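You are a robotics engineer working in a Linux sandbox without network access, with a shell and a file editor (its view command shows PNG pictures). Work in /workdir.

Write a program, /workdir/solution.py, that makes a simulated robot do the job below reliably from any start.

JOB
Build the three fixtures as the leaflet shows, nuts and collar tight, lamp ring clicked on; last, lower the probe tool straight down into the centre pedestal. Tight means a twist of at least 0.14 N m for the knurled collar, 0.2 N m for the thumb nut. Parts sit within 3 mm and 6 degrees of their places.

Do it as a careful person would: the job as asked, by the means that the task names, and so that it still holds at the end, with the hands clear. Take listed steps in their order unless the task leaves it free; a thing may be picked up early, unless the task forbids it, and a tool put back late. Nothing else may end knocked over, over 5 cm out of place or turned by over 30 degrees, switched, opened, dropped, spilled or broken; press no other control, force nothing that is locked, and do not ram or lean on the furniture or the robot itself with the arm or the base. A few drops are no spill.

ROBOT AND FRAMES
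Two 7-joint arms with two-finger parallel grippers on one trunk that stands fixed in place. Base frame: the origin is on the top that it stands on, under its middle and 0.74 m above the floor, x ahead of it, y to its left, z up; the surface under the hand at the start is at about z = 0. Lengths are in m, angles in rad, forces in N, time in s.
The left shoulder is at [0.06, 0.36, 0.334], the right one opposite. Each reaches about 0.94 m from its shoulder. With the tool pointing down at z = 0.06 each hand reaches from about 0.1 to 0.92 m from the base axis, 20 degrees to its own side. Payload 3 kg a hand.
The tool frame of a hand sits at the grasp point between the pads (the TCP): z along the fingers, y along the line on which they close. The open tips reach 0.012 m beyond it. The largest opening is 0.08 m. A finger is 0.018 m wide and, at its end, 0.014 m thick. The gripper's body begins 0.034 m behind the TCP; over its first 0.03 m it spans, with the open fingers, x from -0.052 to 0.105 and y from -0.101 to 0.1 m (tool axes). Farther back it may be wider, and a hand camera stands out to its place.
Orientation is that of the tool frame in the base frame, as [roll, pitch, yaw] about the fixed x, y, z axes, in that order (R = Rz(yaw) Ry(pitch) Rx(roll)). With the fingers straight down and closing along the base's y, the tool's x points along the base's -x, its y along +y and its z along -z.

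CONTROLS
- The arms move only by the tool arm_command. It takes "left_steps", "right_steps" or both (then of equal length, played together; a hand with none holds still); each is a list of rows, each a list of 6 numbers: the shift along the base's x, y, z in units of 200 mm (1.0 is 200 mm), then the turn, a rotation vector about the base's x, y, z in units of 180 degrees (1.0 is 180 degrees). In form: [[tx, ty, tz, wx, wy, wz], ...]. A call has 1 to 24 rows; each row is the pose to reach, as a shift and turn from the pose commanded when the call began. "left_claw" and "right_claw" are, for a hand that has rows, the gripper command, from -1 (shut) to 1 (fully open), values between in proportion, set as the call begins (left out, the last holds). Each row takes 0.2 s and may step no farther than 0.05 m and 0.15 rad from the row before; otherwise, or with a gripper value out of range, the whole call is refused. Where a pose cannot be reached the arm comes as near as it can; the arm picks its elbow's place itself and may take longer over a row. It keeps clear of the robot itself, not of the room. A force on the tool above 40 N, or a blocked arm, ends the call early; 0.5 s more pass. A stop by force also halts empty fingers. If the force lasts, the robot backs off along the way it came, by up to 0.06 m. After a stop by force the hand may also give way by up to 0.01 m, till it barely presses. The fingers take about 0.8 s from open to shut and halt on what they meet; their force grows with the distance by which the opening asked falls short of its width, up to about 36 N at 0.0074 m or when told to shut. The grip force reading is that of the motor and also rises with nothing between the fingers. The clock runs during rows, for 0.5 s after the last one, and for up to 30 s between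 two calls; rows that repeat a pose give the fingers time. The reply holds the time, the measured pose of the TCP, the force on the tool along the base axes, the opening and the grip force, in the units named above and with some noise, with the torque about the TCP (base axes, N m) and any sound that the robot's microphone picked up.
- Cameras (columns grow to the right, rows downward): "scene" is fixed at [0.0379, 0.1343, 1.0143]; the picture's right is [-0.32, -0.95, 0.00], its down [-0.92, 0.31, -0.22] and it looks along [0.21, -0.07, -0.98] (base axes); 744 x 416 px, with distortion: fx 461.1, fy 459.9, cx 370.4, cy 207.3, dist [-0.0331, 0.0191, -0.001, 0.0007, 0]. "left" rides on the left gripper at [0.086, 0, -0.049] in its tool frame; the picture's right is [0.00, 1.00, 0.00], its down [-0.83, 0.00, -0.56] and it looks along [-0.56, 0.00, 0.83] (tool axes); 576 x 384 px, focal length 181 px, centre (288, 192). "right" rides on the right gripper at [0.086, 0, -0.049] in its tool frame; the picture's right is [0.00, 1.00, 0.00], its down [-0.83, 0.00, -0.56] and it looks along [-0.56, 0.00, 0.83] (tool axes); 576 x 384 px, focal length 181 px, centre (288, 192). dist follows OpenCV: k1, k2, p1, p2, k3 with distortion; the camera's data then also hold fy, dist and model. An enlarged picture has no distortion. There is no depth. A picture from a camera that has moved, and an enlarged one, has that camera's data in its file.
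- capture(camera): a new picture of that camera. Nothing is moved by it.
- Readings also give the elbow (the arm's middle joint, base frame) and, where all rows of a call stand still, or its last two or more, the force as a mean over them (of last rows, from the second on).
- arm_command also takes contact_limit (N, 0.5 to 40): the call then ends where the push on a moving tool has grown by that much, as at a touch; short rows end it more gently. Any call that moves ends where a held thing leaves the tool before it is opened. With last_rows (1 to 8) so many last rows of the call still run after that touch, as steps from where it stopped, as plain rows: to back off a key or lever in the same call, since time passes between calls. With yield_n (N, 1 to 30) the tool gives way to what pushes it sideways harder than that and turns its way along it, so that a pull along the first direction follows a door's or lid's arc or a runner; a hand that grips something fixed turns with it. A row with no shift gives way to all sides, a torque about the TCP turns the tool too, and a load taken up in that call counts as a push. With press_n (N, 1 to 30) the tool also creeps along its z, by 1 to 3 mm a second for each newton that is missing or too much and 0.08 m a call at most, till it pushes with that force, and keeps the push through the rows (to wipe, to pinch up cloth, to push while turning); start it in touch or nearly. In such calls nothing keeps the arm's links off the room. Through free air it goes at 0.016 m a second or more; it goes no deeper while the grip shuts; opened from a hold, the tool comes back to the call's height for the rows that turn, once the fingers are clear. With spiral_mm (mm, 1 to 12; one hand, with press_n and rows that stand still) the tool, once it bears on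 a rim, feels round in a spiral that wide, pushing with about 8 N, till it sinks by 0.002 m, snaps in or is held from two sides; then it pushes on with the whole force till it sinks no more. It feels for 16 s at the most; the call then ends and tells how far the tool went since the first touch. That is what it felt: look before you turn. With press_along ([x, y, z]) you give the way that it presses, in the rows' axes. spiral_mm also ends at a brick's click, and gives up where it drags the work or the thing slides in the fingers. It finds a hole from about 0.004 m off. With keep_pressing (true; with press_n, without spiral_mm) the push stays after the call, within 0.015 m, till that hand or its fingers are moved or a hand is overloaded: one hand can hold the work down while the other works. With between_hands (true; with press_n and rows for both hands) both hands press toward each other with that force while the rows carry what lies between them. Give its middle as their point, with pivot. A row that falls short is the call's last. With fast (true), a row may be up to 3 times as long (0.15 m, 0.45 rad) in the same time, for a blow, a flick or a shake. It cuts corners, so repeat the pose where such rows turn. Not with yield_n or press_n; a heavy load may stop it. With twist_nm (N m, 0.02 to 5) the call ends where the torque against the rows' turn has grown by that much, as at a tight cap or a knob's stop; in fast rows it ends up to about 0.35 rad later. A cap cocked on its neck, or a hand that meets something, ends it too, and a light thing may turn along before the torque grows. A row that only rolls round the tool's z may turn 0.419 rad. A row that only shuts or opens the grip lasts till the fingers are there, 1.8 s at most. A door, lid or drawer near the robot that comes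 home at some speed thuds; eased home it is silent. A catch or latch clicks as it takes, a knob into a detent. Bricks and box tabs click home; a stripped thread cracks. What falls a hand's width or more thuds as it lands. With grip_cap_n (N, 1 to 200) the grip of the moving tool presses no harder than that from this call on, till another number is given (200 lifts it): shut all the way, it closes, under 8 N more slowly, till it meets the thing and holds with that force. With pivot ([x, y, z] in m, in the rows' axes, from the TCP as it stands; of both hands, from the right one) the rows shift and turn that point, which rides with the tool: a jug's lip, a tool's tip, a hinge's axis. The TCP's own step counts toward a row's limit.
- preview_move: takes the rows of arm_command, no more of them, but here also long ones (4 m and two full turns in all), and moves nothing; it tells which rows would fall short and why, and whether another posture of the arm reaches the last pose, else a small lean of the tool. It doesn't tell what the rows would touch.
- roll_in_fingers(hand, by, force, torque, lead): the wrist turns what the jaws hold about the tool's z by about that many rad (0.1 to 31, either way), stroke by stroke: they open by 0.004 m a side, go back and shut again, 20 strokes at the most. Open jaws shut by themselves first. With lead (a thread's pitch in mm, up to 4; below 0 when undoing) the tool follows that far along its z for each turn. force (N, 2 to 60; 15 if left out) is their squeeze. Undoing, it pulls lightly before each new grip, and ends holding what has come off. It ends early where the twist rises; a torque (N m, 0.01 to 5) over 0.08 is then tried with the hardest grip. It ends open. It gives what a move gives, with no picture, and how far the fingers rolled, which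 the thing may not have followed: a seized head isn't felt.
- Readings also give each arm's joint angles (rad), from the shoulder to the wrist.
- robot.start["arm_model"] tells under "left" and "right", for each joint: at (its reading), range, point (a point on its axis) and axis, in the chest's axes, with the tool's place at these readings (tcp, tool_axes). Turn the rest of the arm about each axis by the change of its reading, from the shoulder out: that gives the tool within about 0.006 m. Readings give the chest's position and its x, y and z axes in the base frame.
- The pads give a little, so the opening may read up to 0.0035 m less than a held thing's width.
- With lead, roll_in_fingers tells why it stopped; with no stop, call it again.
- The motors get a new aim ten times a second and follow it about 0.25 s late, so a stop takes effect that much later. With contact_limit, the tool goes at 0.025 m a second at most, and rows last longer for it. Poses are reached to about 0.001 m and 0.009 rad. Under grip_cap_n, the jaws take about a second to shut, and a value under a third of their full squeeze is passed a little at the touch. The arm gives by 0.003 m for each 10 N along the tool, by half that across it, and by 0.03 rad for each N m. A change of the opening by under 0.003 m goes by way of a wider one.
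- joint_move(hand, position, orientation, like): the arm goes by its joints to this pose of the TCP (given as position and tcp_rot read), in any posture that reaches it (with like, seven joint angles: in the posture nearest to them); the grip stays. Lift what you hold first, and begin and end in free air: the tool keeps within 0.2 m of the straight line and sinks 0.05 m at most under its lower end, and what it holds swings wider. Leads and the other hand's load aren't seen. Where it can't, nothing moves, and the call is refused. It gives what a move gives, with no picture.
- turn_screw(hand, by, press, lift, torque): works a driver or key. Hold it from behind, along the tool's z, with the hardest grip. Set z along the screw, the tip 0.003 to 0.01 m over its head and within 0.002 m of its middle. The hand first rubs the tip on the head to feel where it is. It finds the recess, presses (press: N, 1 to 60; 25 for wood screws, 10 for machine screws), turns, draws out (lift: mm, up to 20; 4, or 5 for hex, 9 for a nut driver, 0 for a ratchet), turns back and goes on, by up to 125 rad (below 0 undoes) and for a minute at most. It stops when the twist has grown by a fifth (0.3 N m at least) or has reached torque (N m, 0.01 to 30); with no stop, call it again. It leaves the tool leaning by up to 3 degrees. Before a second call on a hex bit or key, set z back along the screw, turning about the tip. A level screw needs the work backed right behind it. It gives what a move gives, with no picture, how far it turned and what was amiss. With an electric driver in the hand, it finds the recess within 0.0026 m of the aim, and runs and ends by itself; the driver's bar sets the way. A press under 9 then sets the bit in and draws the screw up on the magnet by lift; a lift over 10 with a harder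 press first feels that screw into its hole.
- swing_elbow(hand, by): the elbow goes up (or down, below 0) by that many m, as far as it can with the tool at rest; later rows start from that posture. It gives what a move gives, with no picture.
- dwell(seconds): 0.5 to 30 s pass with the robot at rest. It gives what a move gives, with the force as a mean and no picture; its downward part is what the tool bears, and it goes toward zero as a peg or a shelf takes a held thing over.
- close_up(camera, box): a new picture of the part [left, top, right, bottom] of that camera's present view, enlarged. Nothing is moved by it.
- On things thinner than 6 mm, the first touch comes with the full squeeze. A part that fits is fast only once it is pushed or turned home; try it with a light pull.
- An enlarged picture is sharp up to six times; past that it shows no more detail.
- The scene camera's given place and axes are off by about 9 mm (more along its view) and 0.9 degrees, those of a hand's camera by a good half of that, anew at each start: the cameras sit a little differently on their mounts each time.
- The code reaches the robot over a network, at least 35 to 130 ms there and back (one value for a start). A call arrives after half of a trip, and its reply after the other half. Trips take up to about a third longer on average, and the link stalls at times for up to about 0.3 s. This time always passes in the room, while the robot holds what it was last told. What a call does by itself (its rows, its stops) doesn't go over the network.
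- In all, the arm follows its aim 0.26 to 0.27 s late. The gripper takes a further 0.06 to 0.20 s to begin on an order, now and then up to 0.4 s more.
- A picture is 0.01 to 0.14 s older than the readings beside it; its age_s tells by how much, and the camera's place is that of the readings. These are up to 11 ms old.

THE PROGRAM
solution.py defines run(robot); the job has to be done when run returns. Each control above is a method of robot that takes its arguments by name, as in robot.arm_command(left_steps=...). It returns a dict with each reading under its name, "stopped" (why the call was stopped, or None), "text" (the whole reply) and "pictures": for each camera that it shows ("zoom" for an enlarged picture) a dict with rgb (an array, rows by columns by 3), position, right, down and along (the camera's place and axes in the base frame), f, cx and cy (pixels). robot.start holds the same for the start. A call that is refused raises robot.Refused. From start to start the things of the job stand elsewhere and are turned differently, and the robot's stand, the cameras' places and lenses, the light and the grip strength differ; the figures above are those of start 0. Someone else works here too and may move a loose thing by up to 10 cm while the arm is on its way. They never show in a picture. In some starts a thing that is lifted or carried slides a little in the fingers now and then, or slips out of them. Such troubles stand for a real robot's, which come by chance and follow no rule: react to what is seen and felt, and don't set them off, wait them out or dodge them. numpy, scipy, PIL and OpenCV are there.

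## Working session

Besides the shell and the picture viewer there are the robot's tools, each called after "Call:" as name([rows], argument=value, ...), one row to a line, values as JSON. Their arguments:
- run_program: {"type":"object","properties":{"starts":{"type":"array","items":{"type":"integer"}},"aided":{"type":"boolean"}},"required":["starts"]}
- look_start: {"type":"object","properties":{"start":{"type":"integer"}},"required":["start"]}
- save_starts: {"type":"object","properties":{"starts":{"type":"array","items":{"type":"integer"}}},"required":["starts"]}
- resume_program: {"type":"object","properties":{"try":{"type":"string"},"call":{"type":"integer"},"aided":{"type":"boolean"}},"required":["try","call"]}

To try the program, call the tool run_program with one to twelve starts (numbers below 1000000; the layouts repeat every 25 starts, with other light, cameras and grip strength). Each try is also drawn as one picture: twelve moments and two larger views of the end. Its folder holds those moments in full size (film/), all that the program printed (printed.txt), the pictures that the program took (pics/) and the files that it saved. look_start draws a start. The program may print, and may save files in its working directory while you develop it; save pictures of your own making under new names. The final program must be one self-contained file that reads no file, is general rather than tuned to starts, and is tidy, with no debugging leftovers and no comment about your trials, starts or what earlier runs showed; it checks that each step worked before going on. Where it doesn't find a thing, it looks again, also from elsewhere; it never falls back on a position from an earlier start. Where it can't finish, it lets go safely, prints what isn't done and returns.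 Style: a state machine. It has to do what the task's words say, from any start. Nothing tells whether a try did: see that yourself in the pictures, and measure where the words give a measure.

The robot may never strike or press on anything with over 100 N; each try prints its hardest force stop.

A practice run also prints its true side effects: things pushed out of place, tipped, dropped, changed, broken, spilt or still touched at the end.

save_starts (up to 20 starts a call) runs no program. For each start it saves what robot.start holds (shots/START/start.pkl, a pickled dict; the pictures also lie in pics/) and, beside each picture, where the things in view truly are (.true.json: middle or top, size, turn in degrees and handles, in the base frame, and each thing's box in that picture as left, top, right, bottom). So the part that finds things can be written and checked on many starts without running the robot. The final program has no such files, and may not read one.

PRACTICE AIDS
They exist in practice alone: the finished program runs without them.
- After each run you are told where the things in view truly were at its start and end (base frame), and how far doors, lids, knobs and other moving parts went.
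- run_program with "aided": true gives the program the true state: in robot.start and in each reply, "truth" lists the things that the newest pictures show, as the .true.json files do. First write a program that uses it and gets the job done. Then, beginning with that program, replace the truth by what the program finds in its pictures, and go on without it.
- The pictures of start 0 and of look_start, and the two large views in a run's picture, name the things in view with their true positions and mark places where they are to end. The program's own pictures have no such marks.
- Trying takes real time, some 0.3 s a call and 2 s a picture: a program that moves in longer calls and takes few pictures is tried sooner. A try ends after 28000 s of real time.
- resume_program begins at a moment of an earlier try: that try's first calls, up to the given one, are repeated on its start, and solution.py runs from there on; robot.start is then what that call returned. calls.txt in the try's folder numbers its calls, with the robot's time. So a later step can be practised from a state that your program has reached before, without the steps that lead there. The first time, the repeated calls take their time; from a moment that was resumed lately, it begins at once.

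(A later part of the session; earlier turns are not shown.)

```bash
cd /workdir && cat src/e_arm.py; cat src/b_parts.py
```

```text
# ---------------------------------------------------------------- the arms

# The hand frame is the tool frame turned over: z runs up the fingers, the camera sits at -x.
FLIP = np.diag([-1.0, 1.0, -1.0])
CAMERA = Pose([-0.086, 0, 0.049], turn([0, -np.arcsin(0.5617), 0]) @ np.array([[0, 1, 0], [1, 0, 0], [0, 0, -1.0]]))
FOCAL, PICTURE = 181.1, np.array([576, 384])
FULL_OPENING = 80 * MM
TIP = 12 * MM
GENTLE = 0.09
NO_WAY = "there is no way there"


@lru_cache(maxsize=64)
def gripper(opening):
    """The hand as prisms in the hand frame, the two fingertips last."""
    half = opening / MM / 2
    shape = [box(32, 101, 12, 34, 100, kind="bulk"), box(12, 20, 2, 39, 75, u=41, kind="bulk"),
             box(10, 13, 2, 42, 72, u=-86, kind="bulk"), box(38, 13, 2, 54, 75, u=-70, kind="bulk"),
             rod(55, 100, 250, kind="bulk")]
    for half_u, half_v, low, high in ((10.5, 13, 18, 34), (10.5, 10, 5, 18), (9, 7, -12, 5)):
        shape += [box(half_u, half_v, 1, low, high, v=side * (half + half_v), kind="bulk") for side in (-1, 1)]
    return shape


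def hand_pose(p, yaw, lean=0.0):
    """lean > 0 points the fingers toward the camera's side."""
    return Pose(p, turn(UP * yaw) @ turn([0, lean, 0]))


Shot = namedtuple("Shot", "picture pose opening")


class Link:
    """The robot with its newest readings and the sounds that it has heard."""

    def __init__(self, robot):
        self.robot, self.readings, self.heard = robot, robot.start, ""

    def call(self, control, **arguments):
        reply = getattr(self.robot, control)(**arguments)
        if "left_position" in reply:
            self.readings = reply
        self.heard += "".join(line for line in reply["text"].splitlines() if line.startswith("heard"))
        return reply


class Chain:
    """The seven joints of an arm."""

    def __init__(self, model, chest):
        self.at, self.axes = np.array(model["at"]), unit(np.array(model["axis"]))
        self.points = np.add(model["point"], chest)
        self.low, self.high = np.transpose(model["range"]) + [[0.02], [-0.02]]
        self.hand = Pose(np.add(model["tcp"], chest), Rotation.from_matrix(np.transpose(model["tool_axes"])).as_matrix() @ FLIP)

    def forward(self, joints):
        """The hand's pose, and how it changes with each joint."""
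        link, axes, points = Pose(), [], []
        for R, axis, point in zip(turn(self.axes * (joints - self.at)[:, None]), self.axes, self.points):
            axes.append(link.R @ axis)
            points.append(link.to_world(point))
            link = link * Pose(point - R @ point, R)
        hand = link * self.hand
        return hand, np.hstack([np.cross(axes, hand.p - points) / 0.3, axes]).T

    def solve(self, pose, joints):
        """The joint angles near these that reach the pose, or None."""
        for _ in range(25):
            hand, slope = self.forward(joints)
            miss = np.r_[(pose.p - hand.p) / 0.3, turn_of(pose.R @ hand.R.T)]
            if np.linalg.norm(miss) < 0.004:
                return joints
            for _ in range(2):
                change = slope.T @ np.linalg.solve(slope @ slope.T + 3e-4 * np.eye(6), miss)
                slope = slope * ~((joints <= self.low) & (change < 0) | (joints >= self.high) & (change > 0))
            joints = np.clip(joints + change * min(1, 0.3 / np.abs(change).max()), self.low, self.high)
        return None

    def follow(self, joints, poses):
        """The joint angles after going through the poses, or None."""
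        for pose in poses:
            if joints is not None:
                joints = self.solve(pose, joints)
        return joints


class Arm:
    """One arm with its gripper and camera. Its poses are hand frames; aim is the one last commanded."""

    def __init__(self, link, hand):
        self.link, self.hand = link, hand
        self.side = 1 if hand == "left" else -1
        start = link.robot.start
        self.chain = Chain(start["arm_model"][hand], start["chest position"])
        self.shoulder = self.chain.points[0]
        self.base = self.shoulder * [1, 1, 0]
        self.other_arm = self.shoulder * [1, -1, 0] + [0.05, -0.03 * self.side, 0]
        self.mount, self.aim = CAMERA, self.pose
        self.shots = [Shot(start["pictures"][hand], self.pose, self.opening)]
        self.match_readings()

    def reading(self, name):
        return self.link.readings[f"{self.hand}_{name}"]

    @property
    def pose(self):
        R = Rotation.from_euler("xyz", self.reading("tcp_rot")).as_matrix()
        return Pose(self.reading("position"), R @ FLIP)

    @property
    def opening(self):
        return self.reading("opening")

    @property
    def joints(self):
        return np.array(self.reading("joint angles"))

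    def bearing(self, point):
        return np.arctan2(point[1] - self.base[1], point[0] - self.base[0])

    def roll(self, pose):
        """The hand's yaw as seen from the arm's base, on the branch that the last joint can reach."""
        middle = -45 * DEG * self.side
        return wrap(pose.yaw - self.bearing(pose.p) - middle) + middle

    def between(self, a, b, stride):
        """Poses from a to b along an arc round the arm's base, no more than the stride (shift, turn) apart."""
        ends = np.array([np.r_[np.linalg.norm((pose.p - self.base)[:2]), self.bearing(pose.p), pose.p[2], self.roll(pose),
                               turn_of(turn(-UP * pose.yaw) @ pose.R)] for pose in (a, b)])
        change = ends[1] - ends[0]
        if abs(wrap(change[3])) < 25 * DEG:
            change[3] = wrap(change[3])
        length = np.linalg.norm(change[:3] * [1, ends[:, 0].max(), 1])
        angle = np.hypot(change[1] + change[3], np.linalg.norm(change[4:])) + 0.3 * np.linalg.norm(change[4:])
        n = max(int(np.ceil(max(length / stride[0], angle / stride[1]))), 1)
        rows = ends[0] + np.arange(1, n + 1)[:, None] / n * change
        return [Pose(self.base + [r * np.cos(bearing), r * np.sin(bearing), z], turn(UP * (bearing + roll)) @ turn(swing))
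                for r, bearing, z, roll, *swing in rows]

    def trace(self, path, stride=(0.03, 0.3)):
        poses = list(path[:1])
        for pose in path[1:]:
            poses += self.between(poses[-1], pose, stride)
        return poses

    def posture(self, path):
        """Joint angles at the start and the end of the path, with the elbow upright, or None."""
        seed = np.array([-self.side * self.bearing(path[0].p), 0, 0, 2.4, 0, 0.7, self.side * self.roll(path[0])])
        first = self.chain.solve(path[0], seed)
        last = self.chain.follow(first, self.trace(path))
        if last is None or max(first[3], last[3]) > self.chain.high[3] - 0.015 or abs(last[2]) > 0.9:
            return None
        return first, last

    def steps(self, start, poses):
        rows = [np.r_[(pose.p - start.p) / 0.2, turn_of(pose.R @ start.R.T) / np.pi] for pose in poses]
        return {f"{self.hand}_steps": np.round(rows, 6).tolist()}

    def move(self, *path, opening=None, speed=0.22, rest=0, **options):
        """Goes through the poses of the path and rests there for so many rows. Returns why it was stopped, or None."""
        poses = self.trace((self.aim,) + path, (speed * 0.2, 0.14))
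        poses += poses[-1:] * rest
        if opening is not None:
            options[f"{self.hand}_claw"] = float(np.clip(2 * opening / FULL_OPENING - 1, -1, 1))
        for k in range(0, len(poses) - 1, 24):
            reply = self.link.call("arm_command", **self.steps(poses[k], poses[k + 1:k + 25]), **options)
            stopped = reply["stopped"] or (NO_WAY if "out of reach" in reply["text"] else None)
            if stopped:
                break
        self.aim, way = poses[-1], poses[-1].p - poses[0].p
        if stopped and "contact_limit" in options:
            self.aim = self.aim.shifted(way * ((self.pose.p - self.aim.p) @ way) / (way @ way))
        if "press_n" in options or np.linalg.norm(self.aim.p - self.pose.p) > 5 * MM:
            self.aim = self.pose
        return stopped

    def swing(self, goal, joints):
        """Goes to the goal by turning the joints evenly to these angles. Returns why it was stopped, or None."""
        legs = int(np.abs(joints - self.joints)[:6].max() / 1.1) + 1
        for number, like in enumerate(np.linspace(self.joints, joints, legs + 1)[1:], 1):
            pose = goal if number == legs else self.chain.forward(like)[0]
            try:
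                stopped = self.link.call("joint_move", hand=self.hand, position=pose.p.tolist(), like=like.tolist(),
                                         orientation=Rotation.from_matrix(pose.R @ FLIP).as_euler("xyz").tolist())["stopped"]
            except self.link.robot.Refused:
                return NO_WAY
            self.aim = self.pose if stopped else pose
            if stopped:
                return stopped
        return None

    def en_route(self, first, last, share, bow):
        """The hand's pose at this share of an even turn of the joints, with the way bent aside by the bow."""
        return self.chain.forward(first + share * (last - first))[0].shifted(bow * np.sin(np.pi * share))

    def glide(self, goal, joints, bow):
        """Takes the hand along the same way as swing, but gently and with a bow. Returns why it was stopped, or None."""
        way = [self.en_route(self.joints, joints, share, bow) for share in np.linspace(0, 1, 100)]
        poses = [self.aim]
        for pose, following in zip(way, way[1:]):
            if len(self.between(poses[-1], following, (GENTLE * 0.2, 0.14))) > 1:
                poses.append(pose)
        return self.move(*poses[1:], goal, speed=GENTLE) if self.can_follow(*poses[1:], goal) else NO_WAY

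    def settle(self, pose, above=UP):
        """Comes down to the pose in shrinking steps and works off what is missing, as finely as the arm steps."""
        gap = np.linalg.norm(pose.p - self.aim.p)
        self.move(*[pose.shifted(above * back * MM) for back in (20, 9, 4, 1.5, 0) if back * MM < max(gap - MM, 5 * MM)])
        raised = pose.shifted(above * 2 * MM)
        for share in (0.3, 0.6, 0.6):
            miss, swing = self.pose.p - pose.p, turn_of(self.pose.R @ pose.R.T)
            if np.abs(miss).max() < 0.75 * MM and np.abs(swing).max() < 0.5 * DEG:
                break
            self.aim = Pose(pose.p + share * miss, turn(share * swing) @ pose.R)
            self.move(raised, pose, raised, pose)

    def touch(self, pose, force):
        """Creeps toward the pose until it meets that force. Returns why it was stopped, or None."""
        return self.move(pose, speed=0.0125, contact_limit=force)

    def set_opening(self, opening):
        return self.move(self.aim, opening=opening)

    def apart(self, pose):
        """How far the hand at this pose is from the room that the other arm takes up while it is parked."""
        return np.linalg.norm((pose.to_world(UP * 0.15) - self.other_arm)[:2]) - 0.2

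    def slack(self, pose):
        """A quick measure of how far the pose is from the limits of the elbow and the last joint, and from the other arm."""
        flange, axis = pose.to_world(UP * 0.207), pose.R[:, 2]
        inward = self.shoulder + UP * 0.1 - flange
        span = np.linalg.norm(flange + 0.088 * unit(inward - axis * (inward @ axis)) - self.shoulder)
        return min(span - 0.221, (0.705 - span) / 2, (155 * DEG - abs(self.roll(pose) + 45 * DEG * self.side)) / 10, self.apart(pose) / 2)

    def can_follow(self, *path):
        poses = self.trace((self.aim,) + path)
        rows = poses[:0:-(len(poses) // 25 + 1)][::-1]
        return "every row is in reach" in self.link.call("preview_move", **self.steps(poses[0], rows))["text"]

    def eye_at(self, point, yaw, lean=0.0):
        """The hand pose that puts the camera at the point."""
        pose = hand_pose((0, 0, 0), yaw, lean)
        return pose.shifted(point - (pose * CAMERA).p)

    def match_readings(self):
        """Finds by how much the places given with the pictures differ from the arm's readings."""
        given = [given_camera(shot.picture) for shot in self.shots]
        misses = [camera.p - (shot.pose * CAMERA).p for camera, shot in zip(given, self.shots)]
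        rows = [np.c_[np.eye(3), camera.R[:, 2]] for camera in given] + [[0, 0, 0.1, 0]]
        x = np.linalg.lstsq(np.vstack(rows), np.r_[np.concatenate(misses), 0], rcond=None)[0]
        self.bias, self.given_mount = x[:3], CAMERA * Pose(UP * x[3])

    def view(self, shot):
        hand = given_camera(shot.picture).shifted(-self.bias) * self.given_mount.inv()
        return View(shot.picture, hand, self.mount, [(hand, gripper(shot.opening))])

    def shoot(self, window=None):
        """A picture, or an enlarged window (left, top, right, bottom) of it."""
        if window is None:
            picture = self.link.call("capture", camera=self.hand)["pictures"][self.hand]
        else:
            picture = self.link.call("close_up", camera=self.hand, box=[int(x) for x in window])["pictures"]["zoom"]
        return Shot(picture, self.pose, self.opening)

    def look(self, points, margin=4):
        """The sharpest picture that shows all the points."""
        q = (self.pose * self.mount).to_local(np.atleast_2d(points))
        pixels = np.clip(PICTURE / 2 + FOCAL * q[:, :2] / np.maximum(q[:, 2:], 0.01), 0, PICTURE)
        low, high = pixels.min(0) - margin, pixels.max(0) + margin
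        size = np.ceil(np.clip(((high - low) / PICTURE).max(), 1 / 6, 1) * 192) * PICTURE / 192
        corner = np.clip(np.round((low + high - size) / 2), 0, PICTURE - size)
        return self.shoot(np.r_[corner, corner + size])


# ---------------------------------------------------------------- the things of the job
# Sizes in mm. A thing's frame has its origin under its middle, u along the row and v away from the robot.

class Kind:
    """What a thing looks like.

    face: the height of the outline by which it is searched for.
    period: the turn after which it looks the same (0 for a round thing).
    paint: a prism inside it, on whose outline the colour is read.
    tint: its colour against the table's, as log red/green and log blue/green.
    topples: the turns about u and v, in degrees, after which it can also lie still.
    """

    def __init__(self, name, shape, face=0, period=360, paint=None, tint=(0, 0), topples=()):
        self.name, self.shape, self.paint, self.tint = name, shape, paint, np.array(tint)
        self.face, self.period = face * MM, period * DEG
        self.height = max(prism.high for prism in shape)
        self.middle = UP * self.height / 2
        self.size = shape_size(shape)
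        self.reach = np.hypot(self.size, self.height / 2)
        self.skin = skin(shape)
        self.rests = [self.grounded(Pose(-self.middle).turned(np.r_[angles, 0] * DEG, self.middle)) for angles in [(0, 0), *topples]]

    def attitudes(self, stride):
        """Poses with the thing's middle at the origin, turned every way."""
        for tilt in np.linspace(0, np.pi, round(np.pi / stride) + 1):
            yaws = np.linspace(0, 2 * np.pi, max(round(2 * np.pi * np.sin(tilt) / stride), 1), endpoint=False)
            for yaw, spin in product(yaws, np.arange(0, max(self.period - DEG, DEG), stride)):
                yield Pose((0, 0, 0), turn(UP * yaw) @ turn([tilt, 0, 0]) @ turn(UP * spin)) * Pose(-self.middle)

    def grounded(self, pose, level=0.0):
        """The pose shifted up or down so that the thing's lowest point is at this level."""
        return pose.shifted(UP * (level - self.lowest(pose)))

    def at_rest(self, pose):
        """The thing let down to lie still in the nearest way that it can, with its middle over the origin."""
        ups = [turn(UP * yaw) @ rest.R[2] for rest in self.rests for yaw in np.arange(0, 2 * np.pi, self.period or DEG)]
        up = pose.R @ max(ups, key=lambda up: up @ pose.R[2])
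        R = turn(np.cross(up, UP) / np.sinc(np.arccos(min(up[2], 1)) / np.pi)) @ pose.R
        return self.grounded(Pose(-R @ self.middle, R))

    def lowest(self, pose):
        return pose.to_world(self.skin)[:, 2].min()


SIDE, OVER = (90, 0), (180, 0)
RUST, BRASS, RED = (0.6, -0.38), (0.22, -0.7), (1.2, 0.08)
BASE_PLATE = Kind("base plate", [
    box(178.4, 58.3, 0, 0, 12, v=0.6), pocket(46.7, 26.7, 0, 12, u=-118, kind="line"),
    pocket(31.7, 40.75, 0, 12, v=11, kind="line"), pocket(52.7, 26.7, 0, 12, u=122, kind="line"),
    rod(2.5, 12, 20.5, -158, -18, "bulk"), rod(2.5, 12, 22, -22.2, 0, "bulk"), rod(2.5, 12, 22, 22.2, 0, "bulk"),
    rod(2.5, 12, 19.5, 106, 0, "bulk"), rod(3, 12, 37, -86.2, 0, "bulk"), rod(3, 12, 38, 158.7, 0, "bulk"),
    pocket(178, 9, 0, 12, v=-48, kind="print"), *(pocket(6, 6, 0, 12, u, 50, "print") for u in (-169, 169))],
    12, 360, pocket(170, 50, 0, 10))
PARTS_RACK = Kind("parts rack", [box(84.5, 16.5, 0, 3, 13.5), box(98.5, 16.6, 0, 0, 3)],
                  13.5, 180, pocket(80, 13, 0, 8), RUST)
TOOL_RACK = Kind("tool rack", [box(84, 14, 0, 38.4, 49.5), box(98, 14, 0, 0, 3),
                               box(3, 14, 0, 3, 38.4, u=-81), box(3, 14, 0, 3, 38.4, u=81)],
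                 49.5, 180, pocket(80, 11, 0, 42), RUST)
LEAFLET = Kind("leaflet", [box(210, 148.5, 0, -1, 0, v=148.5)])
LEAFLET.skin += UP * 4 * MM  # a wider berth, since a hand's edge could pass between the points of so large a face
LEAFLET_SLOPE = 62 * DEG
STAND = Kind("plate stand", [box(28, 15, 0, 0, 3), box(2, 15, 0, 3, 11, u=-11), box(2, 15, 0, 3, 11, u=11)],
             3, 180, pocket(25, 12, 0, 2), RUST)

ROTARY = Kind("rotary base", [
    box(46, 26, 3, 0, 12), hole(10.3, 12, -14), hole(3.7, 12, 32), hole(2.8, 12, -40, -18),
    rod(1.9, 12, 16.3, -30, 12), rod(1.9, 12, 16.3, 2, -12), bore(3.4, 32), bore(2.85, -40, -18)],
    12, 360, pocket(42, 22, 0, 9), topples=[OVER])
NEST = Kind("nest base", [
    box(51.7, 25.8, 3, 0, 12.5), pocket(31.4, 20.45, 0, 12.6, u=-16), hole(3, 8.6, -16), hole(3.55, 12.6, 36.5),
    bore(3.45, -16), bore(3.3, 36.5)], 12.6, 360, pocket(48, 22, 0, 9), topples=[OVER])
PEDESTAL = Kind("pedestal block", [
    box(30.4, 39.9, 3, 0, 5.1), box(13.4, 13.4, 0, 5.1, 33.5, v=-11), rod(11, 33.5, 39.7, 0, -11),
    hole(8.85, 39.7, 0, -11), rod(9.1, 5.1, 15, 0, 25.3), hole(7.5, 15, 0, 25.3),
    hole(3.1, 5.1, -22.5, -11), hole(3.1, 5.1, 22.5, -11), bore(3.1, -22.5, -11), bore(3.1, 22.5, -11)],
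    5.1, 360, pocket(27, 36, 0, 4), topples=[(117, 0), (0, 120), (0, -120), (-144, 0)])
HOUSING = Kind("reader housing", [
    box(30.8, 19.9, 4, 0, 14.4), pocket(26.9, 16, 2, 14.4), hole(2.9, 12.9, 16, 5)],
    14.4, 360, pocket(26, 16, 0, 12), (0.12, -0.7), [OVER])
STEEL = Kind("steel plate", [
    box(21.8, 18.85, 2, 0, 4.9), hole(10.85, 4.9), hole(2.8, 4.9, -16, 12), hole(2.8, 4.9, 16, -12),
    bore(10.85), bore(2.8, -16, 12), bore(2.8, 16, -12)], 4.9, 180, pocket(18, 15, 8, 4), topples=[OVER])
NUTS = [Kind(name, [rod(12.2, 7, 16.9), hole(3.25, 16.9), rod(7.45, 0, 7), bore(4.2)], 16.9, 0, hole(8, 15), BRASS, [(57, 0), SIDE, OVER])
        for name in ("first thumb nut", "second thumb nut")]
BLUE_RING = Kind("blue ring", [rod(14.9, 0, 9), hole(11, 9), bore(11)], 9, 0, hole(13, 8), (-0.68, 0.56), [SIDE])
LAMP_RING = Kind("lamp ring", [rod(11.3, 0.1, 9.3), hole(3.15, 9.5), bore(9.6)], 9.5, 0, hole(7.5, 9), RED, [SIDE, OVER])
COLLAR = Kind("knurled collar", [rod(13.65, 0, 13), hole(8.8, 13), bore(11.2)], 13, 0, hole(11.2, 12), topples=[SIDE, OVER])
CELL = Kind("green cell", [rod(7.1, 17.5, 23.4), rod(2.1, 23.4, 24.8), rod(7.1, 0, 17.5), bore(6.6)],
            23.4, 0, hole(3, 22), topples=[SIDE])
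CHROME = Kind("chrome barrel", [rod(9.9, 12.3, 35.3), hole(8.2, 36), hole(7.15, 35.2), rod(9.9, 1, 12.3), bore(9),
                                rod(8.7, 0, 1, kind="bulk")],
              36, 0, hole(8.5, 35), topples=[SIDE, OVER])
CORE = Kind("brass core", [rod(8.9, 23.6, 30.8), pocket(1.75, 4.5, 0, 30.8), rod(6.85, 0.9, 23.6), bore(6.1),
                           rod(5.8, 0, 1, kind="bulk")], 30.8, 180, hole(6.5, 29), BRASS, [(85, 0), OVER])
CONTACT = Kind("spring contact", [rod(5.4, 0.9, 36.7), rod(1.75, 36.7, 40.1), bore(4.6), rod(4.3, 0, 1, kind="bulk")],
               37, 0, hole(3.5, 25), RED, [SIDE])
BARREL = Kind("pedestal barrel", [rod(8.55, 0, 61.8), hole(2.4, 62), bore(5.85)], 62, 0, hole(5.5, 60), topples=[SIDE, OVER])
PROBE = Kind("probe tool", [
    box(14.6, 9.9, 3.5, 51.5, 64), box(9.1, 7.8, 0, 47, 51.5), box(6.35, 6.35, 0, 35.4, 47), rod(1.1, 0, 35.4),
    pocket(3.8, 5.7, 0, 64, u=-8.3), pocket(3.8, 5.7, 0, 64, u=8.3), box(20.5, 1.5, 0, 54, 58, kind="bulk")],
    64, 180, pocket(11, 7, 0, 60), topples=[(87, 0), OVER])
KEY = Kind("key tool", [
    box(15.7, 10.7, 3.5, 45.2, 61.3), box(10.8, 9.1, 0, 39.6, 45.2), box(8.35, 8.35, 0, 24.5, 39.6),
    box(1.33, 3.9, 0, 0, 24.5), pocket(3.8, 5.7, 0, 61.3, u=-9.5), pocket(3.8, 5.7, 0, 61.3, u=9.5),
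    box(21.5, 1.5, 0, 50, 54, kind="bulk")], 61.3, 180, pocket(12, 8, 0, 57), topples=[(84, 0), OVER])
STYLUS = Kind("stylus tool", [
    box(13.8, 10.35, 3.5, 53.6, 68.7), box(8.9, 8.9, 0, 49, 53.6), box(7.1, 7.1, 0, 38, 49), rod(2.44, 0, 38),
    pocket(3.8, 5.7, 0, 68.7, u=-7.55), pocket(3.8, 5.7, 0, 68.7, u=7.55), box(19.5, 1.5, 0, 58, 62, kind="bulk")],
    68.7, 180, pocket(10, 7, 0, 64), topples=[(84, 0), OVER])
TOOLS = (PROBE, KEY, STYLUS)

# What each rack holds: the part, its place along the rack and the height of its foot.
SLOTS = {PARTS_RACK: ((CHROME, -63, 4), (CORE, -21, 4), (CONTACT, 21, 4), (BARREL, 63, 4)),
         TOOL_RACK: ((PROBE, -56, 14.5), (KEY, 0, 25.5), (STYLUS, 56, 12))}


class Thing:
    """A thing of some kind and where it was last seen."""

    def __init__(self, kind, pose):
        self.kind, self.pose, self.points = kind, pose, pose.to_world(kind.skin)
```

```bash
cd /workdir && cat src/a_head.py; cat t10.py; cat xdrop.py; cat hooks.py; cat build.sh; cat ls1 lq lg
```

```text
"""Builds the three fixtures of the FIXTURE ROW leaflet with two arms and their hand cameras."""
from collections import namedtuple
from copy import copy
from enum import Enum
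from functools import cached_property, lru_cache
from itertools import chain, islice, product

import cv2
import numpy as np
from scipy.optimize import least_squares
from scipy.spatial import cKDTree
from scipy.spatial.transform import Rotation

MM = 0.001
DEG = np.pi / 180
UP = np.array([0.0, 0.0, 1.0])
HANDS = ("left", "right")


# ---------------------------------------------------------------- geometry

def turn(vector):
    return Rotation.from_rotvec(vector).as_matrix()


def turn_of(matrix):
    return Rotation.from_matrix(matrix).as_rotvec()


def wrap(angle, period=2 * np.pi):
    return (angle + period / 2) % period - period / 2


def easiest(rated):
    """The items of these pairs (cost, item), the cheapest first."""
    return [entry[1] for entry in sorted(rated, key=lambda entry: entry[0])]


def unit(vector):
    return vector / np.linalg.norm(vector, axis=-1, keepdims=True)


class Pose:
    """A rigid placement: a position p and a rotation R."""

    def __init__(self, p=(0, 0, 0), R=None):
        self.p = np.array(p, float)
        self.R = np.eye(3) if R is None else R

    @staticmethod
    def level(p, yaw):
        return Pose(p, turn(UP * yaw))

    def __mul__(self, other):
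        return Pose(self.p + self.R @ other.p, self.R @ other.R)

    def inv(self):
        return Pose(-self.p @ self.R, self.R.T)

    def to_world(self, points):
        return np.asarray(points) @ self.R.T + self.p

    def to_local(self, points):
        return (np.asarray(points) - self.p) @ self.R

    def shifted(self, offset):
        return Pose(self.p + offset, self.R)

    def turned(self, rotation, about):
        """The pose turned by a rotation vector in its own axes, about a point in its own frame."""
        R = turn(rotation)
        return self * Pose(about - R @ about, R)

    @property
    def yaw(self):
        return np.arctan2(self.R[1, 0] - self.R[0, 1], self.R[0, 0] + self.R[1, 1])

    @property
    def tilt(self):
        return np.arccos(np.clip(self.R[2, 2], -1, 1))


class Prism:
    """An upright prism with a rounded-rectangle outline, given in mm.

    kind: "solid" has edges and hides things, "bulk" only hides things,
    "rim" is the mouth of a hole, "under" one in the underside, "line" is a printed outline
    and "print" a patch with lettering or screws.
    """

    def __init__(self, kind, u, v, half_u, half_v, corner, low, high):
        self.kind = kind
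        self.centre = np.array([u, v]) * MM
        self.half = np.array([half_u, half_v]) * MM
        self.corner, self.low, self.high = corner * MM, low * MM, high * MM
        self.measures = np.r_[self.centre, self.half - self.corner, self.corner, (low + high) * MM / 2, (high - low) * MM / 2]

    @cached_property
    def rims(self):
        """Points round the prism's lower and upper edges."""
        xy = self.outline(self.half.min() / 6)[0]
        return np.vstack([np.c_[xy, np.full(len(xy), z)] for z in (self.low, self.high)])

    def outline(self, spacing):
        """Points round the outline and the outward normal at each."""
        a, b = self.half - self.corner
        points, normals = [], []
        for k, (su, sv) in enumerate(((1, 1), (-1, 1), (-1, -1), (1, -1))):
            if self.corner > 0.4 * MM:
                n = max(int(self.corner * np.pi / 2 / spacing), 5 if max(a, b) < 1e-6 else 1)
                angle = (k + (np.arange(n) + 0.5) / n) * np.pi / 2
                normals.append(np.c_[np.cos(angle), np.sin(angle)])
                points.append([su * a, sv * b] + self.corner * normals[-1])
            normal = np.array([(su - sv) / 2, (su + sv) / 2])
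            half_side, along = (a, [1, 0]) if normal[1] else (b, [0, 1])
            n = int(2 * half_side / spacing + 0.5)
            if n:
                steps = ((np.arange(n) + 0.5) / n * 2 - 1) * half_side
                normals.append(np.tile(normal, (n, 1)))
                points.append(normal * self.half + steps[:, None] * along)
        return np.vstack(points) + self.centre, np.vstack(normals)


def box(half_u, half_v, corner, low, high, u=0, v=0, kind="solid"):
    return Prism(kind, u, v, half_u, half_v, corner, low, high)


def rod(radius, low, high, u=0, v=0, kind="solid"):
    return Prism(kind, u, v, radius, radius, radius, low, high)


def hole(radius, z, u=0, v=0):
    return Prism("rim", u, v, radius, radius, radius, z, z)


def bore(radius, u=0, v=0):
    return Prism("under", u, v, radius, radius, radius, 0, 0)


def pocket(half_u, half_v, corner, z, u=0, v=0, kind="rim"):
    return Prism(kind, u, v, half_u, half_v, corner, z, z)


def bodies(shape):
    return [prism for prism in shape if prism.kind in ("solid", "bulk")]


def shape_size(shape):
    """How far the shape reaches from its upright axis."""
    return max(np.linalg.norm(np.abs(p.centre) + p.half - p.corner) + p.corner for p in shape)


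def moved(shape, u, z):
    """A copy of the shape, shifted by so many mm."""
    return [Prism(p.kind, p.centre[0] / MM + u, p.centre[1] / MM, *p.half / MM, p.corner / MM, p.low / MM + z, p.high / MM + z)
            for p in shape]


def skin(shape, spacing=3 * MM):
    """Points spread over the walls and tops of a shape."""
    points = []
    for prism in bodies(shape):
        rim = prism.outline(spacing)[0]
        for z in np.linspace(prism.low, prism.high, int((prism.high - prism.low) / (8 * MM)) + 2):
            points.append(np.c_[rim, np.full(len(rim), z)])
        top = step_grid(*((half, 8 * MM) for half in prism.half), 0) + np.r_[prism.centre, prism.high]
        points.append(top[distance([prism], top) < 1e-6])
    return np.vstack(points)


def distance(shape, points):
    """Signed distance of each point (last axis x, y, z) from the shape."""
    x, y, z = np.reshape(points, (-1, 3)).T.astype(np.float32, order="C")
    u, v, half_u, half_v, corner, middle, half_height = np.float32([prism.measures for prism in bodies(shape)]).T[..., None]

    def beyond(a, b):
        return np.sqrt(np.maximum(a, 0) ** 2 + np.maximum(b, 0) ** 2) + np.minimum(np.maximum(a, b), 0)

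    side = beyond(np.abs(x - u) - half_u, np.abs(y - v) - half_v) - corner
    return beyond(side, np.abs(z - middle) - half_height).min(0).reshape(np.shape(points)[:-1])


def nearby(points, centre, radius):
    """Those of the points that are within the radius of the centre, seen from above."""
    return points[(points[:, 0] - centre[0]) ** 2 + (points[:, 1] - centre[1]) ** 2 < radius ** 2]


def step_grid(*ranges):
    """All combinations of the ranges, each a (limit, stride) pair or 0."""
    lines = [np.arange(-round(r[0] / r[1]), round(r[0] / r[1]) + 1) * r[1] if r else [0.0] for r in ranges]
    return np.stack(np.meshgrid(*lines, indexing="ij"), -1).reshape(-1, len(ranges))


"""planner from a saved PLAN state: t10.py dir:S ..."""
from ld import *
import sys,time
cv2.setNumThreads(1)
def job_at(d,n):
    st,keep,_=ldp(f'runs/{d}/state{int(n):03d}.pkl'); job=Job.__new__(Job); job.__dict__.update(keep)
    class L: readings={}
    for a in job.arms:
        a.link=L; rest=hand_pose((0.36,0.64*a.side,0.28),20*DEG*a.side); a.aim=rest; L.readings[a.hand+'_joint angles']=a.posture([rest])[0]
    job.unreachable=[]; job.fastened=False
    return job
def solve(job):
    sc,step=job.scene,job.step; s=''; job.rounds=0
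    for k in range(4):
        pose=sc[step.part]; t=time.time(); r=job.plan(); p=job.chosen; t=time.time()-t
        if r is not State.APPROACH: return s+' FAIL %.0fs'%t
        s+=' %s-%s%.0f'%(p.purpose.name.lower(),p.arm.hand[0],(pose*p.grip.pose).tilt/DEG)+(' %.0fs'%t if t>5 else '')
        if p.purpose is Purpose.DRAG: s+=str(np.round((p.goal.p-pose.p)[:2]*1000))
        if p.purpose is Purpose.PASS: s+='@%.0f,%.0f'%tuple((p.goal*p.sequel.grip.pose).p[::2]*1000); p=p.sequel
        if p.purpose is Purpose.SEAT: return s
        sc[step.part]=sc.let_down(step.part,p.goal) if p.purpose is Purpose.DRAG else p.goal
    return s+' LOOP'
if __name__=='__main__':
  for a in sys.argv[1:]:
    job=job_at(*a.split(':')); pose=job.scene[job.part]
    print(a,job.part.name,show(Pose(pose.to_world(job.part.middle),pose.R)),solve(job),flush=True)
# drop every part once on purpose
SEED = 2
ONLY = None
_D = {'left': None, 'seen': set()}
_carry = Job.carry
def carry(self):
    rng = np.random.default_rng([SEED, self.done, int(self.link.robot.start['left_position'][0] * 1e4), int(self.link.robot.start['left_position'][1] * 1e4) % 1000])
    if self.part not in _D['seen'] and (ONLY is None or self.done in ONLY):
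        _D['seen'].add(self.part)
        far = np.linalg.norm((self.chosen.goal.p - self.scene[self.part].p)[:2])
        _D['left'], _D['width'] = int(rng.uniform(2, 5 + far / 0.018)), self.chosen.grip.width
    r = _carry(self); _D['left'] = None
    return r
Job.carry = carry
_call2 = Link.call
def _dropping(self, control, **k):
    if _D['left'] is None or control != 'arm_command': return _call2(self, control, **k)
    h = 'left' if 'left_steps' in k else 'right'; rows = k[h + '_steps']
    if len(rows) < _D['left']:
        _D['left'] -= len(rows); return _call2(self, control, **k)
    n, _D['left'] = _D['left'], None
    _call2(self, control, **{h + '_steps': rows[:n]})
    r = _call2(self, control, **{h + '_steps': [[0] * 6] * 2, h + '_claw': min((_D['width'] + 0.004) / 0.04 - 1, 1)})
    log('  *DROP at', np.array(r[h + '_position']) * 1000)
    r = _call2(self, control, **{h + '_steps': [[0] * 6], h + '_claw': -1})
    return dict(r, stopped='dropped')
Link.call = _dropping
def screw(self):
    self.held = None; self.back_off(self.arm, self.chosen.grip)
    self.scene[self.part] = self.chosen.goal.shifted(UP * self.step.thread); self.done += 1
    return State.NEXT_STEP
Job.screw = screw
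_give = Job.give_up
LOST = set()
def give_up(self):
    _give(self); LOST.add(self.part); self.done += 1
    return State.NEXT_STEP
Job.give_up = give_up
_next = Job.next_step
def next_step(self):
    while self.done < len(STEPS) and (self.step.host in LOST or self.part in (STEEL, BLUE_RING) and CHROME in LOST
                                      or self.part is NUTS[0] and ROTARY in LOST or self.part is NUTS[1] and NEST in LOST):
        LOST.add(self.part); self.done += 1
    return _next(self)
Job.next_step = next_step
_print0 = _print
def print(*a):
    log('PRINT', *a)
    if 'Stopped' in str(a[0]): _print0(*a)

_seek = Job.seek
def seek(self, centre=None):
    r = _seek(self, centre); self.patches = self.patches[:7]
    return r
Job.seek = seek
SETBACKS = 6


# ======================= development hooks
import pickle, time, io, re, traceback
from PIL import Image
np.set_printoptions(precision=2, suppress=True, linewidth=200)
cv2.setNumThreads(1)
_LOG = open('log.txt', 'w')
_N = {'calls': 0, 'state': 0, 'pic': 0}
def log(*a):
    _print(*a, file=_LOG, flush=True)
_print = print
def show(P): return '(%.1f %.1f %.1f y%.1f t%.1f)' % (*(P.p * 1000), P.yaw / DEG, P.tilt / DEG)
def overlay(view, items, gamma=0.7):
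    im = (255 * (view.smooth / 255) ** gamma).astype(np.uint8)
    for shape, pose in items:
        e = Edges(shape, pose, view, 0.6 * MM, np.clip(shape_size(shape) / 25, 0.6 * MM, 3 * MM))
        if not len(e.points): continue
        e.match(0.4 * MM); ok = (np.abs(e.errors(pose)) < np.maximum(0.45 * MM, 1.1 * e.scale)) & (e.weight > 0.25)
        for p, o in zip(e.pixels, ok):
            cv2.circle(im, tuple(int(round(x * 16)) for x in p), 12, (0, 255, 0) if o else (255, 0, 255), -1, cv2.LINE_AA, 4)
    return Image.fromarray(im).rotate(180)
_KINDS = {k.name: k for k in [BASE_PLATE, LEAFLET, PARTS_RACK, TOOL_RACK, STAND] + [s.part for s in STEPS]}
class _P(pickle.Pickler):
    def persistent_id(s, o):
        if isinstance(o, Kind): return ('kind', o.name)
        if isinstance(o, Link): return ('link', '')
        if isinstance(o, State): return ('state', o.name)
        if isinstance(o, Purpose): return ('purpose', o.name)
        if isinstance(o, type) and o.__name__ in globals() and globals()[o.__name__] is o and o.__module__ == Pose.__module__: return ('class', o.__name__)
class _U(pickle.Unpickler):
    def persistent_load(s, i):
        return _KINDS[i[1]] if i[0] == 'kind' else s.link if i[0] == 'link' else State[i[1]] if i[0] == 'state' else Purpose[i[1]] if i[0] == 'purpose' else globals()[i[1]]
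def dump(o, f): 
    with open(f, 'wb') as h: _P(h).dump(o)
_call = Link.call
def _logged(self, control, **k):
    t = time.time()
    try: r = _call(self, control, **k)
    except self.robot.Refused as e:
        log('  *REFUSED', control, e); raise
    _N['calls'] += 1
    if control in ('capture', 'close_up'): return r
    if control == 'preview_move':
        log('   #%d preview %s' % (_N['calls'], 'ok' if 'every row is in reach' in r['text'] else r['text'][:150])); return r
    h = k.get('hand') or ('left' if 'left_steps' in k else 'right')
    opts = {a: (round(b, 3) if isinstance(b, float) else b) for a, b in k.items() if 'steps' not in a and a not in ('hand', 'position', 'orientation', 'like')}
    R = Rotation.from_euler('xyz', r[h + '_tcp_rot']).as_matrix() @ FLIP
    said = ' | '.join(l for l in r['text'].split('\n') if not re.match(r'(clock|left_|right_|chest|left joints|right joints|stops so far)', l) and l.strip())
    said = re.sub('the force on the tool changed by as much as was asked[^|]*', 'TOUCH', said).replace('; the commanded pose is now the measured one', '').replace(' tool went since the first touch', '').replace('it sank and bears again, or is held from two sides', 'SANK').replace('stopped in row', 'stop row').replace(' (right hand)', '').replace(' (left hand)', '')
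    log(('  *' if said or 'press_n' in k or 'contact_limit' in k or control not in ('arm_command', 'joint_move') else '   ') + '#%d t%.0f %s%s %s %s -> %s o%.1f F%s T%s q%s %s' % (_N['calls'], r['clock'], h[0], len(k.get(h + '_steps', '')), '' if control == 'arm_command' else control, opts or '',
        show(Pose(r[h + '_position'], R)), r[h + '_opening'] * 1000, r[h + '_wrist_force'], r[h + '_ft_torque'], str(np.round(r[h + '_joint angles'], 1).tolist()).replace(' ', ''), said[:420]))
    return r
Link.call = _logged
def _watch(name, get):
    f = getattr(Job, name)
    def g(self, *a, **k):
        r = f(self, *a, **k)
        kind, guess, views = get(self, *a, **k)
        _N['pic'] += 1
        log('  FIT%d %s %s sup %.2f n%d d=%s %s' % (_N['pic'], name, kind.name, r.support, r.count, (r.pose.p - guess.p) * 1000, show(r.pose)))
        overlay(views[0], [(kind.shape, r.pose)]).save('fit%03d.jpg' % _N['pic'], quality=88)
        dump((kind, guess, r.pose, [(v.__dict__ | {'smooth': v.smooth.round().astype(np.uint8), 'known': None, 'fields': {}, 'strange': None}) for v in views]), 'fit%03d.pkl' % _N['pic'])
        return r
    setattr(Job, name, g)
_watch('refine', lambda self, kind, guess, views, shift, also=(), **k: (kind, guess, [v.behind(self.scene.blockers(kind, guess.p) + list(also)) for v in views]))
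_watch('in_hand', lambda self, view, *a, **k: (self.part, view.hand * self.held, [view]))
_watch('slanted', lambda self, guess, views: (self.part, guess, views))
_watch('tumbled', lambda self, guess, views: (self.part, guess, views))
_watch("in_both_views", lambda self, guess, views: (self.part, guess, views))
_enter = Job.enter
STOP = lambda job, state: False
def _entered(self, state):
    _N['state'] += 1
    if STOP(self, state): return State.DONE
    keep = {k: v for k, v in self.__dict__.items() if not (k in ('tiles', 'overviews') and state.value > State.MAP.value)}
    if state.value > State.MAP.value:
        for a in self.arms: a.shots = []
    if state.name in ('MAP', 'NEXT_STEP', 'PLAN', 'GRASP', 'ALIGN', 'INSERT', 'SCREW', 'CLICK', 'SEARCH', 'DRAG', 'CARRY', 'RELEASE', 'INSPECT', 'TAKE'):
        dump((state, keep, dict(_N)), 'state%03d.pkl' % _N['state'])
    extra = ''
    if state is State.APPROACH: extra = '%s grip %s w%.0f goal %s %s' % (self.arm.hand, show(self.chosen.grip.pose), self.chosen.grip.width * 1000, show(self.chosen.goal), self.chosen.purpose.name)
    if state is State.RELEASE and self.held: extra = 'height %.2f' % (self.height() * 1000)
    log('S%d #%d %s %s real %.0f %s' % (_N['state'], _N['calls'], state.name, self.part.name if self.done < len(STEPS) else '', time.time() - _T0, extra))
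    r = _enter(self, state)
    if state is State.MAP:
        for k, t in self.scene.things.items(): log('    ', k.name, show(t.pose))
    return r
Job.enter = _entered
def print(*a):
    _print(*a); log('PRINT', *a)
_T0 = time.time()
RESUME = None
def run(robot):
    try:
        if RESUME is None:
            return Job(robot).run()
        import base64, zlib
        u = _U(io.BytesIO(zlib.decompress(base64.b64decode(RESUME)))); u.link = Link(robot)
        state, keep, n = u.load(); _N.update(n); _N['state'] -= 1
        job = Job.__new__(Job); job.tiles, job.overviews = {}, {}; job.__dict__.update(keep)
        if 'left_position' not in robot.start: u.link.call('dwell', seconds=0.5)
        old = job.scene; job.scene = Scene(job.arms); job.spots = getattr(job, 'spots', [])
        for k, t in old.things.items(): job.scene[k] = t.pose
        for a in job.arms: a.other_arm = Arm.OTHER(a)
        resumed(job, state)
    except Exception:
        log(traceback.format_exc()); raise
def resumed(job, state): job.run(state)
_ih = Job.in_hand
def _in_hand(self, view):
    r = _ih(self, view)
    guess, shape, frame = view.hand * self.held, self.part.shape, (view.hand.R, view.hand.p)
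    spread = np.array([0.5 * MM, 0.25 * MM, 0.3 * MM, 0.004, 0.01, 0.004 * bool(self.part.period)])
    slid = search_shape(shape, guess, [view], step_grid((4 * MM, MM), 0, (8 * MM, MM), 0, (12 * DEG, 3 * DEG), 0), spread * [2, 1, 10, 1, 6, 1], *frame)
    log('    slid %.2f %.2f' % (r.support, slid.support), view.hand.to_local(slid.pose.p) * 1000 - self.held.p * 1000, turn_of(guess.R.T @ slid.pose.R) / DEG)
    return r
Job.in_hand = _in_hand
Arm.OTHER = lambda a: a.shoulder * [1, -1, 0] + [0.05, -0.03 * a.side, 0]
_search = Job.search
def search(self):
    n = len(self.leads); r = _search(self)
    if not n and self.leads: log('  *leads', ' '.join('%s t%d' % (np.round(l.to_world(self.part.middle) * 1000).astype(int), l.tilt / DEG) for l in self.leads))
    return r
Job.search = search
#!/bin/bash
# build.sh clean | build.sh [-r statefile] [extra.py]
cd /workdir
if [ "$1" = clean ]; then cat src/[a-y]_*.py > solution.py; exit; fi
cat src/[a-y]_*.py hooks.py > solution.py
if [ "$1" = -r ]; then python3 -c "
import base64,zlib,sys
print('RESUME =',repr(base64.b64encode(zlib.compress(open('$2','rb').read())).decode()))" >> solution.py
n=$(basename $2 .pkl | sed 's/state0*//'); grep "^S$n " $(dirname $2)/log.txt; shift 2; fi
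[ -n "$1" ] && cat $1 >> solution.py
python3 -m py_compile solution.py
#!/bin/bash
# one line per step: what happened
python3 - "$@" <<'E'
import re,sys
for d in sys.argv[1:]:
    print('==',d); cur=None; out=''; ns=0
    for l in open(d+'/log.txt'):
        m=re.match(r'S(\d+) #(\d+) (\w+) (.*?) real (\d+) ?(.*)',l)
        if m:
            if m[3]!='SEARCH' and ns: out+=' search×%d'%ns; ns=0
            if m[3]=='NEXT_STEP': out+='\nS%s %ss %s:'%(m[1],m[5],m[4])
            elif m[3]=='APPROACH': out+=' %s%s'%(m[6].split()[-1].lower(),m[6][0].upper())
            elif m[3]=='SEARCH': ns+=1
            elif m[3]=='INSPECT': out+=' insp'
            elif m[3]=='GIVE_UP': out+=' GIVEUP(S%s)'%m[1]
        elif 'DROP' in l: out+=' DROP(%s)'%','.join('%.0f'%float(x) for x in re.findall(r'-?[\d.]+',l))
        elif l.startswith('PRINT') and 'Not done' not in l and 'Stopped' not in l: out+=' [%s]'%re.sub(r'it |the ','',l.split(': ',1)[1].strip())[:22]
        elif 'passed its limit' in l: out+=' 40N!'
        elif 'spiral' in l: out+=' spiral'
        elif 'REFUSED' in l: out+=' refused'
        elif 'Traceback' in l: out+=' CRASH'
    print('\n'.join(x for x in out.split('\n') if x and not re.fullmatch(r'S\d+ \d+s [a-z ]*:( insp)?( fetch[LR])?( seat[LR])?',x)))
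E
#!/bin/bash
# lq dir [from-pattern] [n] : compact log from the first line that matches
W=${W:-210} ./lg $1 | grep -vE "FIT.*sup (0.[89]|1)" | sed -E 's/grip \([^)]*\) //; s/stop row [0-9]+: //; s/([0-9]\.[0-9]{2})[0-9]{5,}/\1/g; s/the force on the tool passed its limit at 40 N.*/40N!/' | sed -n "/${2:-S}/,\$p" | head -${3:-40}
#!/bin/bash
# compact log of the newest (or given) try
d=${1:-$(ls -d runs/*_start* | tail -1)}; grep -E "^S[0-9]+ #[0-9]+ (APPROACH|RELEASE|SEARCH|GIVE|DRAG|INSPECT)|^  \*|FIT|slid|PRINT|Trace|Error|File|preview [lr]" $d/log.txt | sed -E "s/'//g; s/contact_limit/cl/; s/ T\[[^]]*\]//; s/ q\[[^]]*\]//; s/ real [0-9]+//" | grep -vE "cl: 6. -> [^|]*\] *$" | cut -c1-${W:-260}
```

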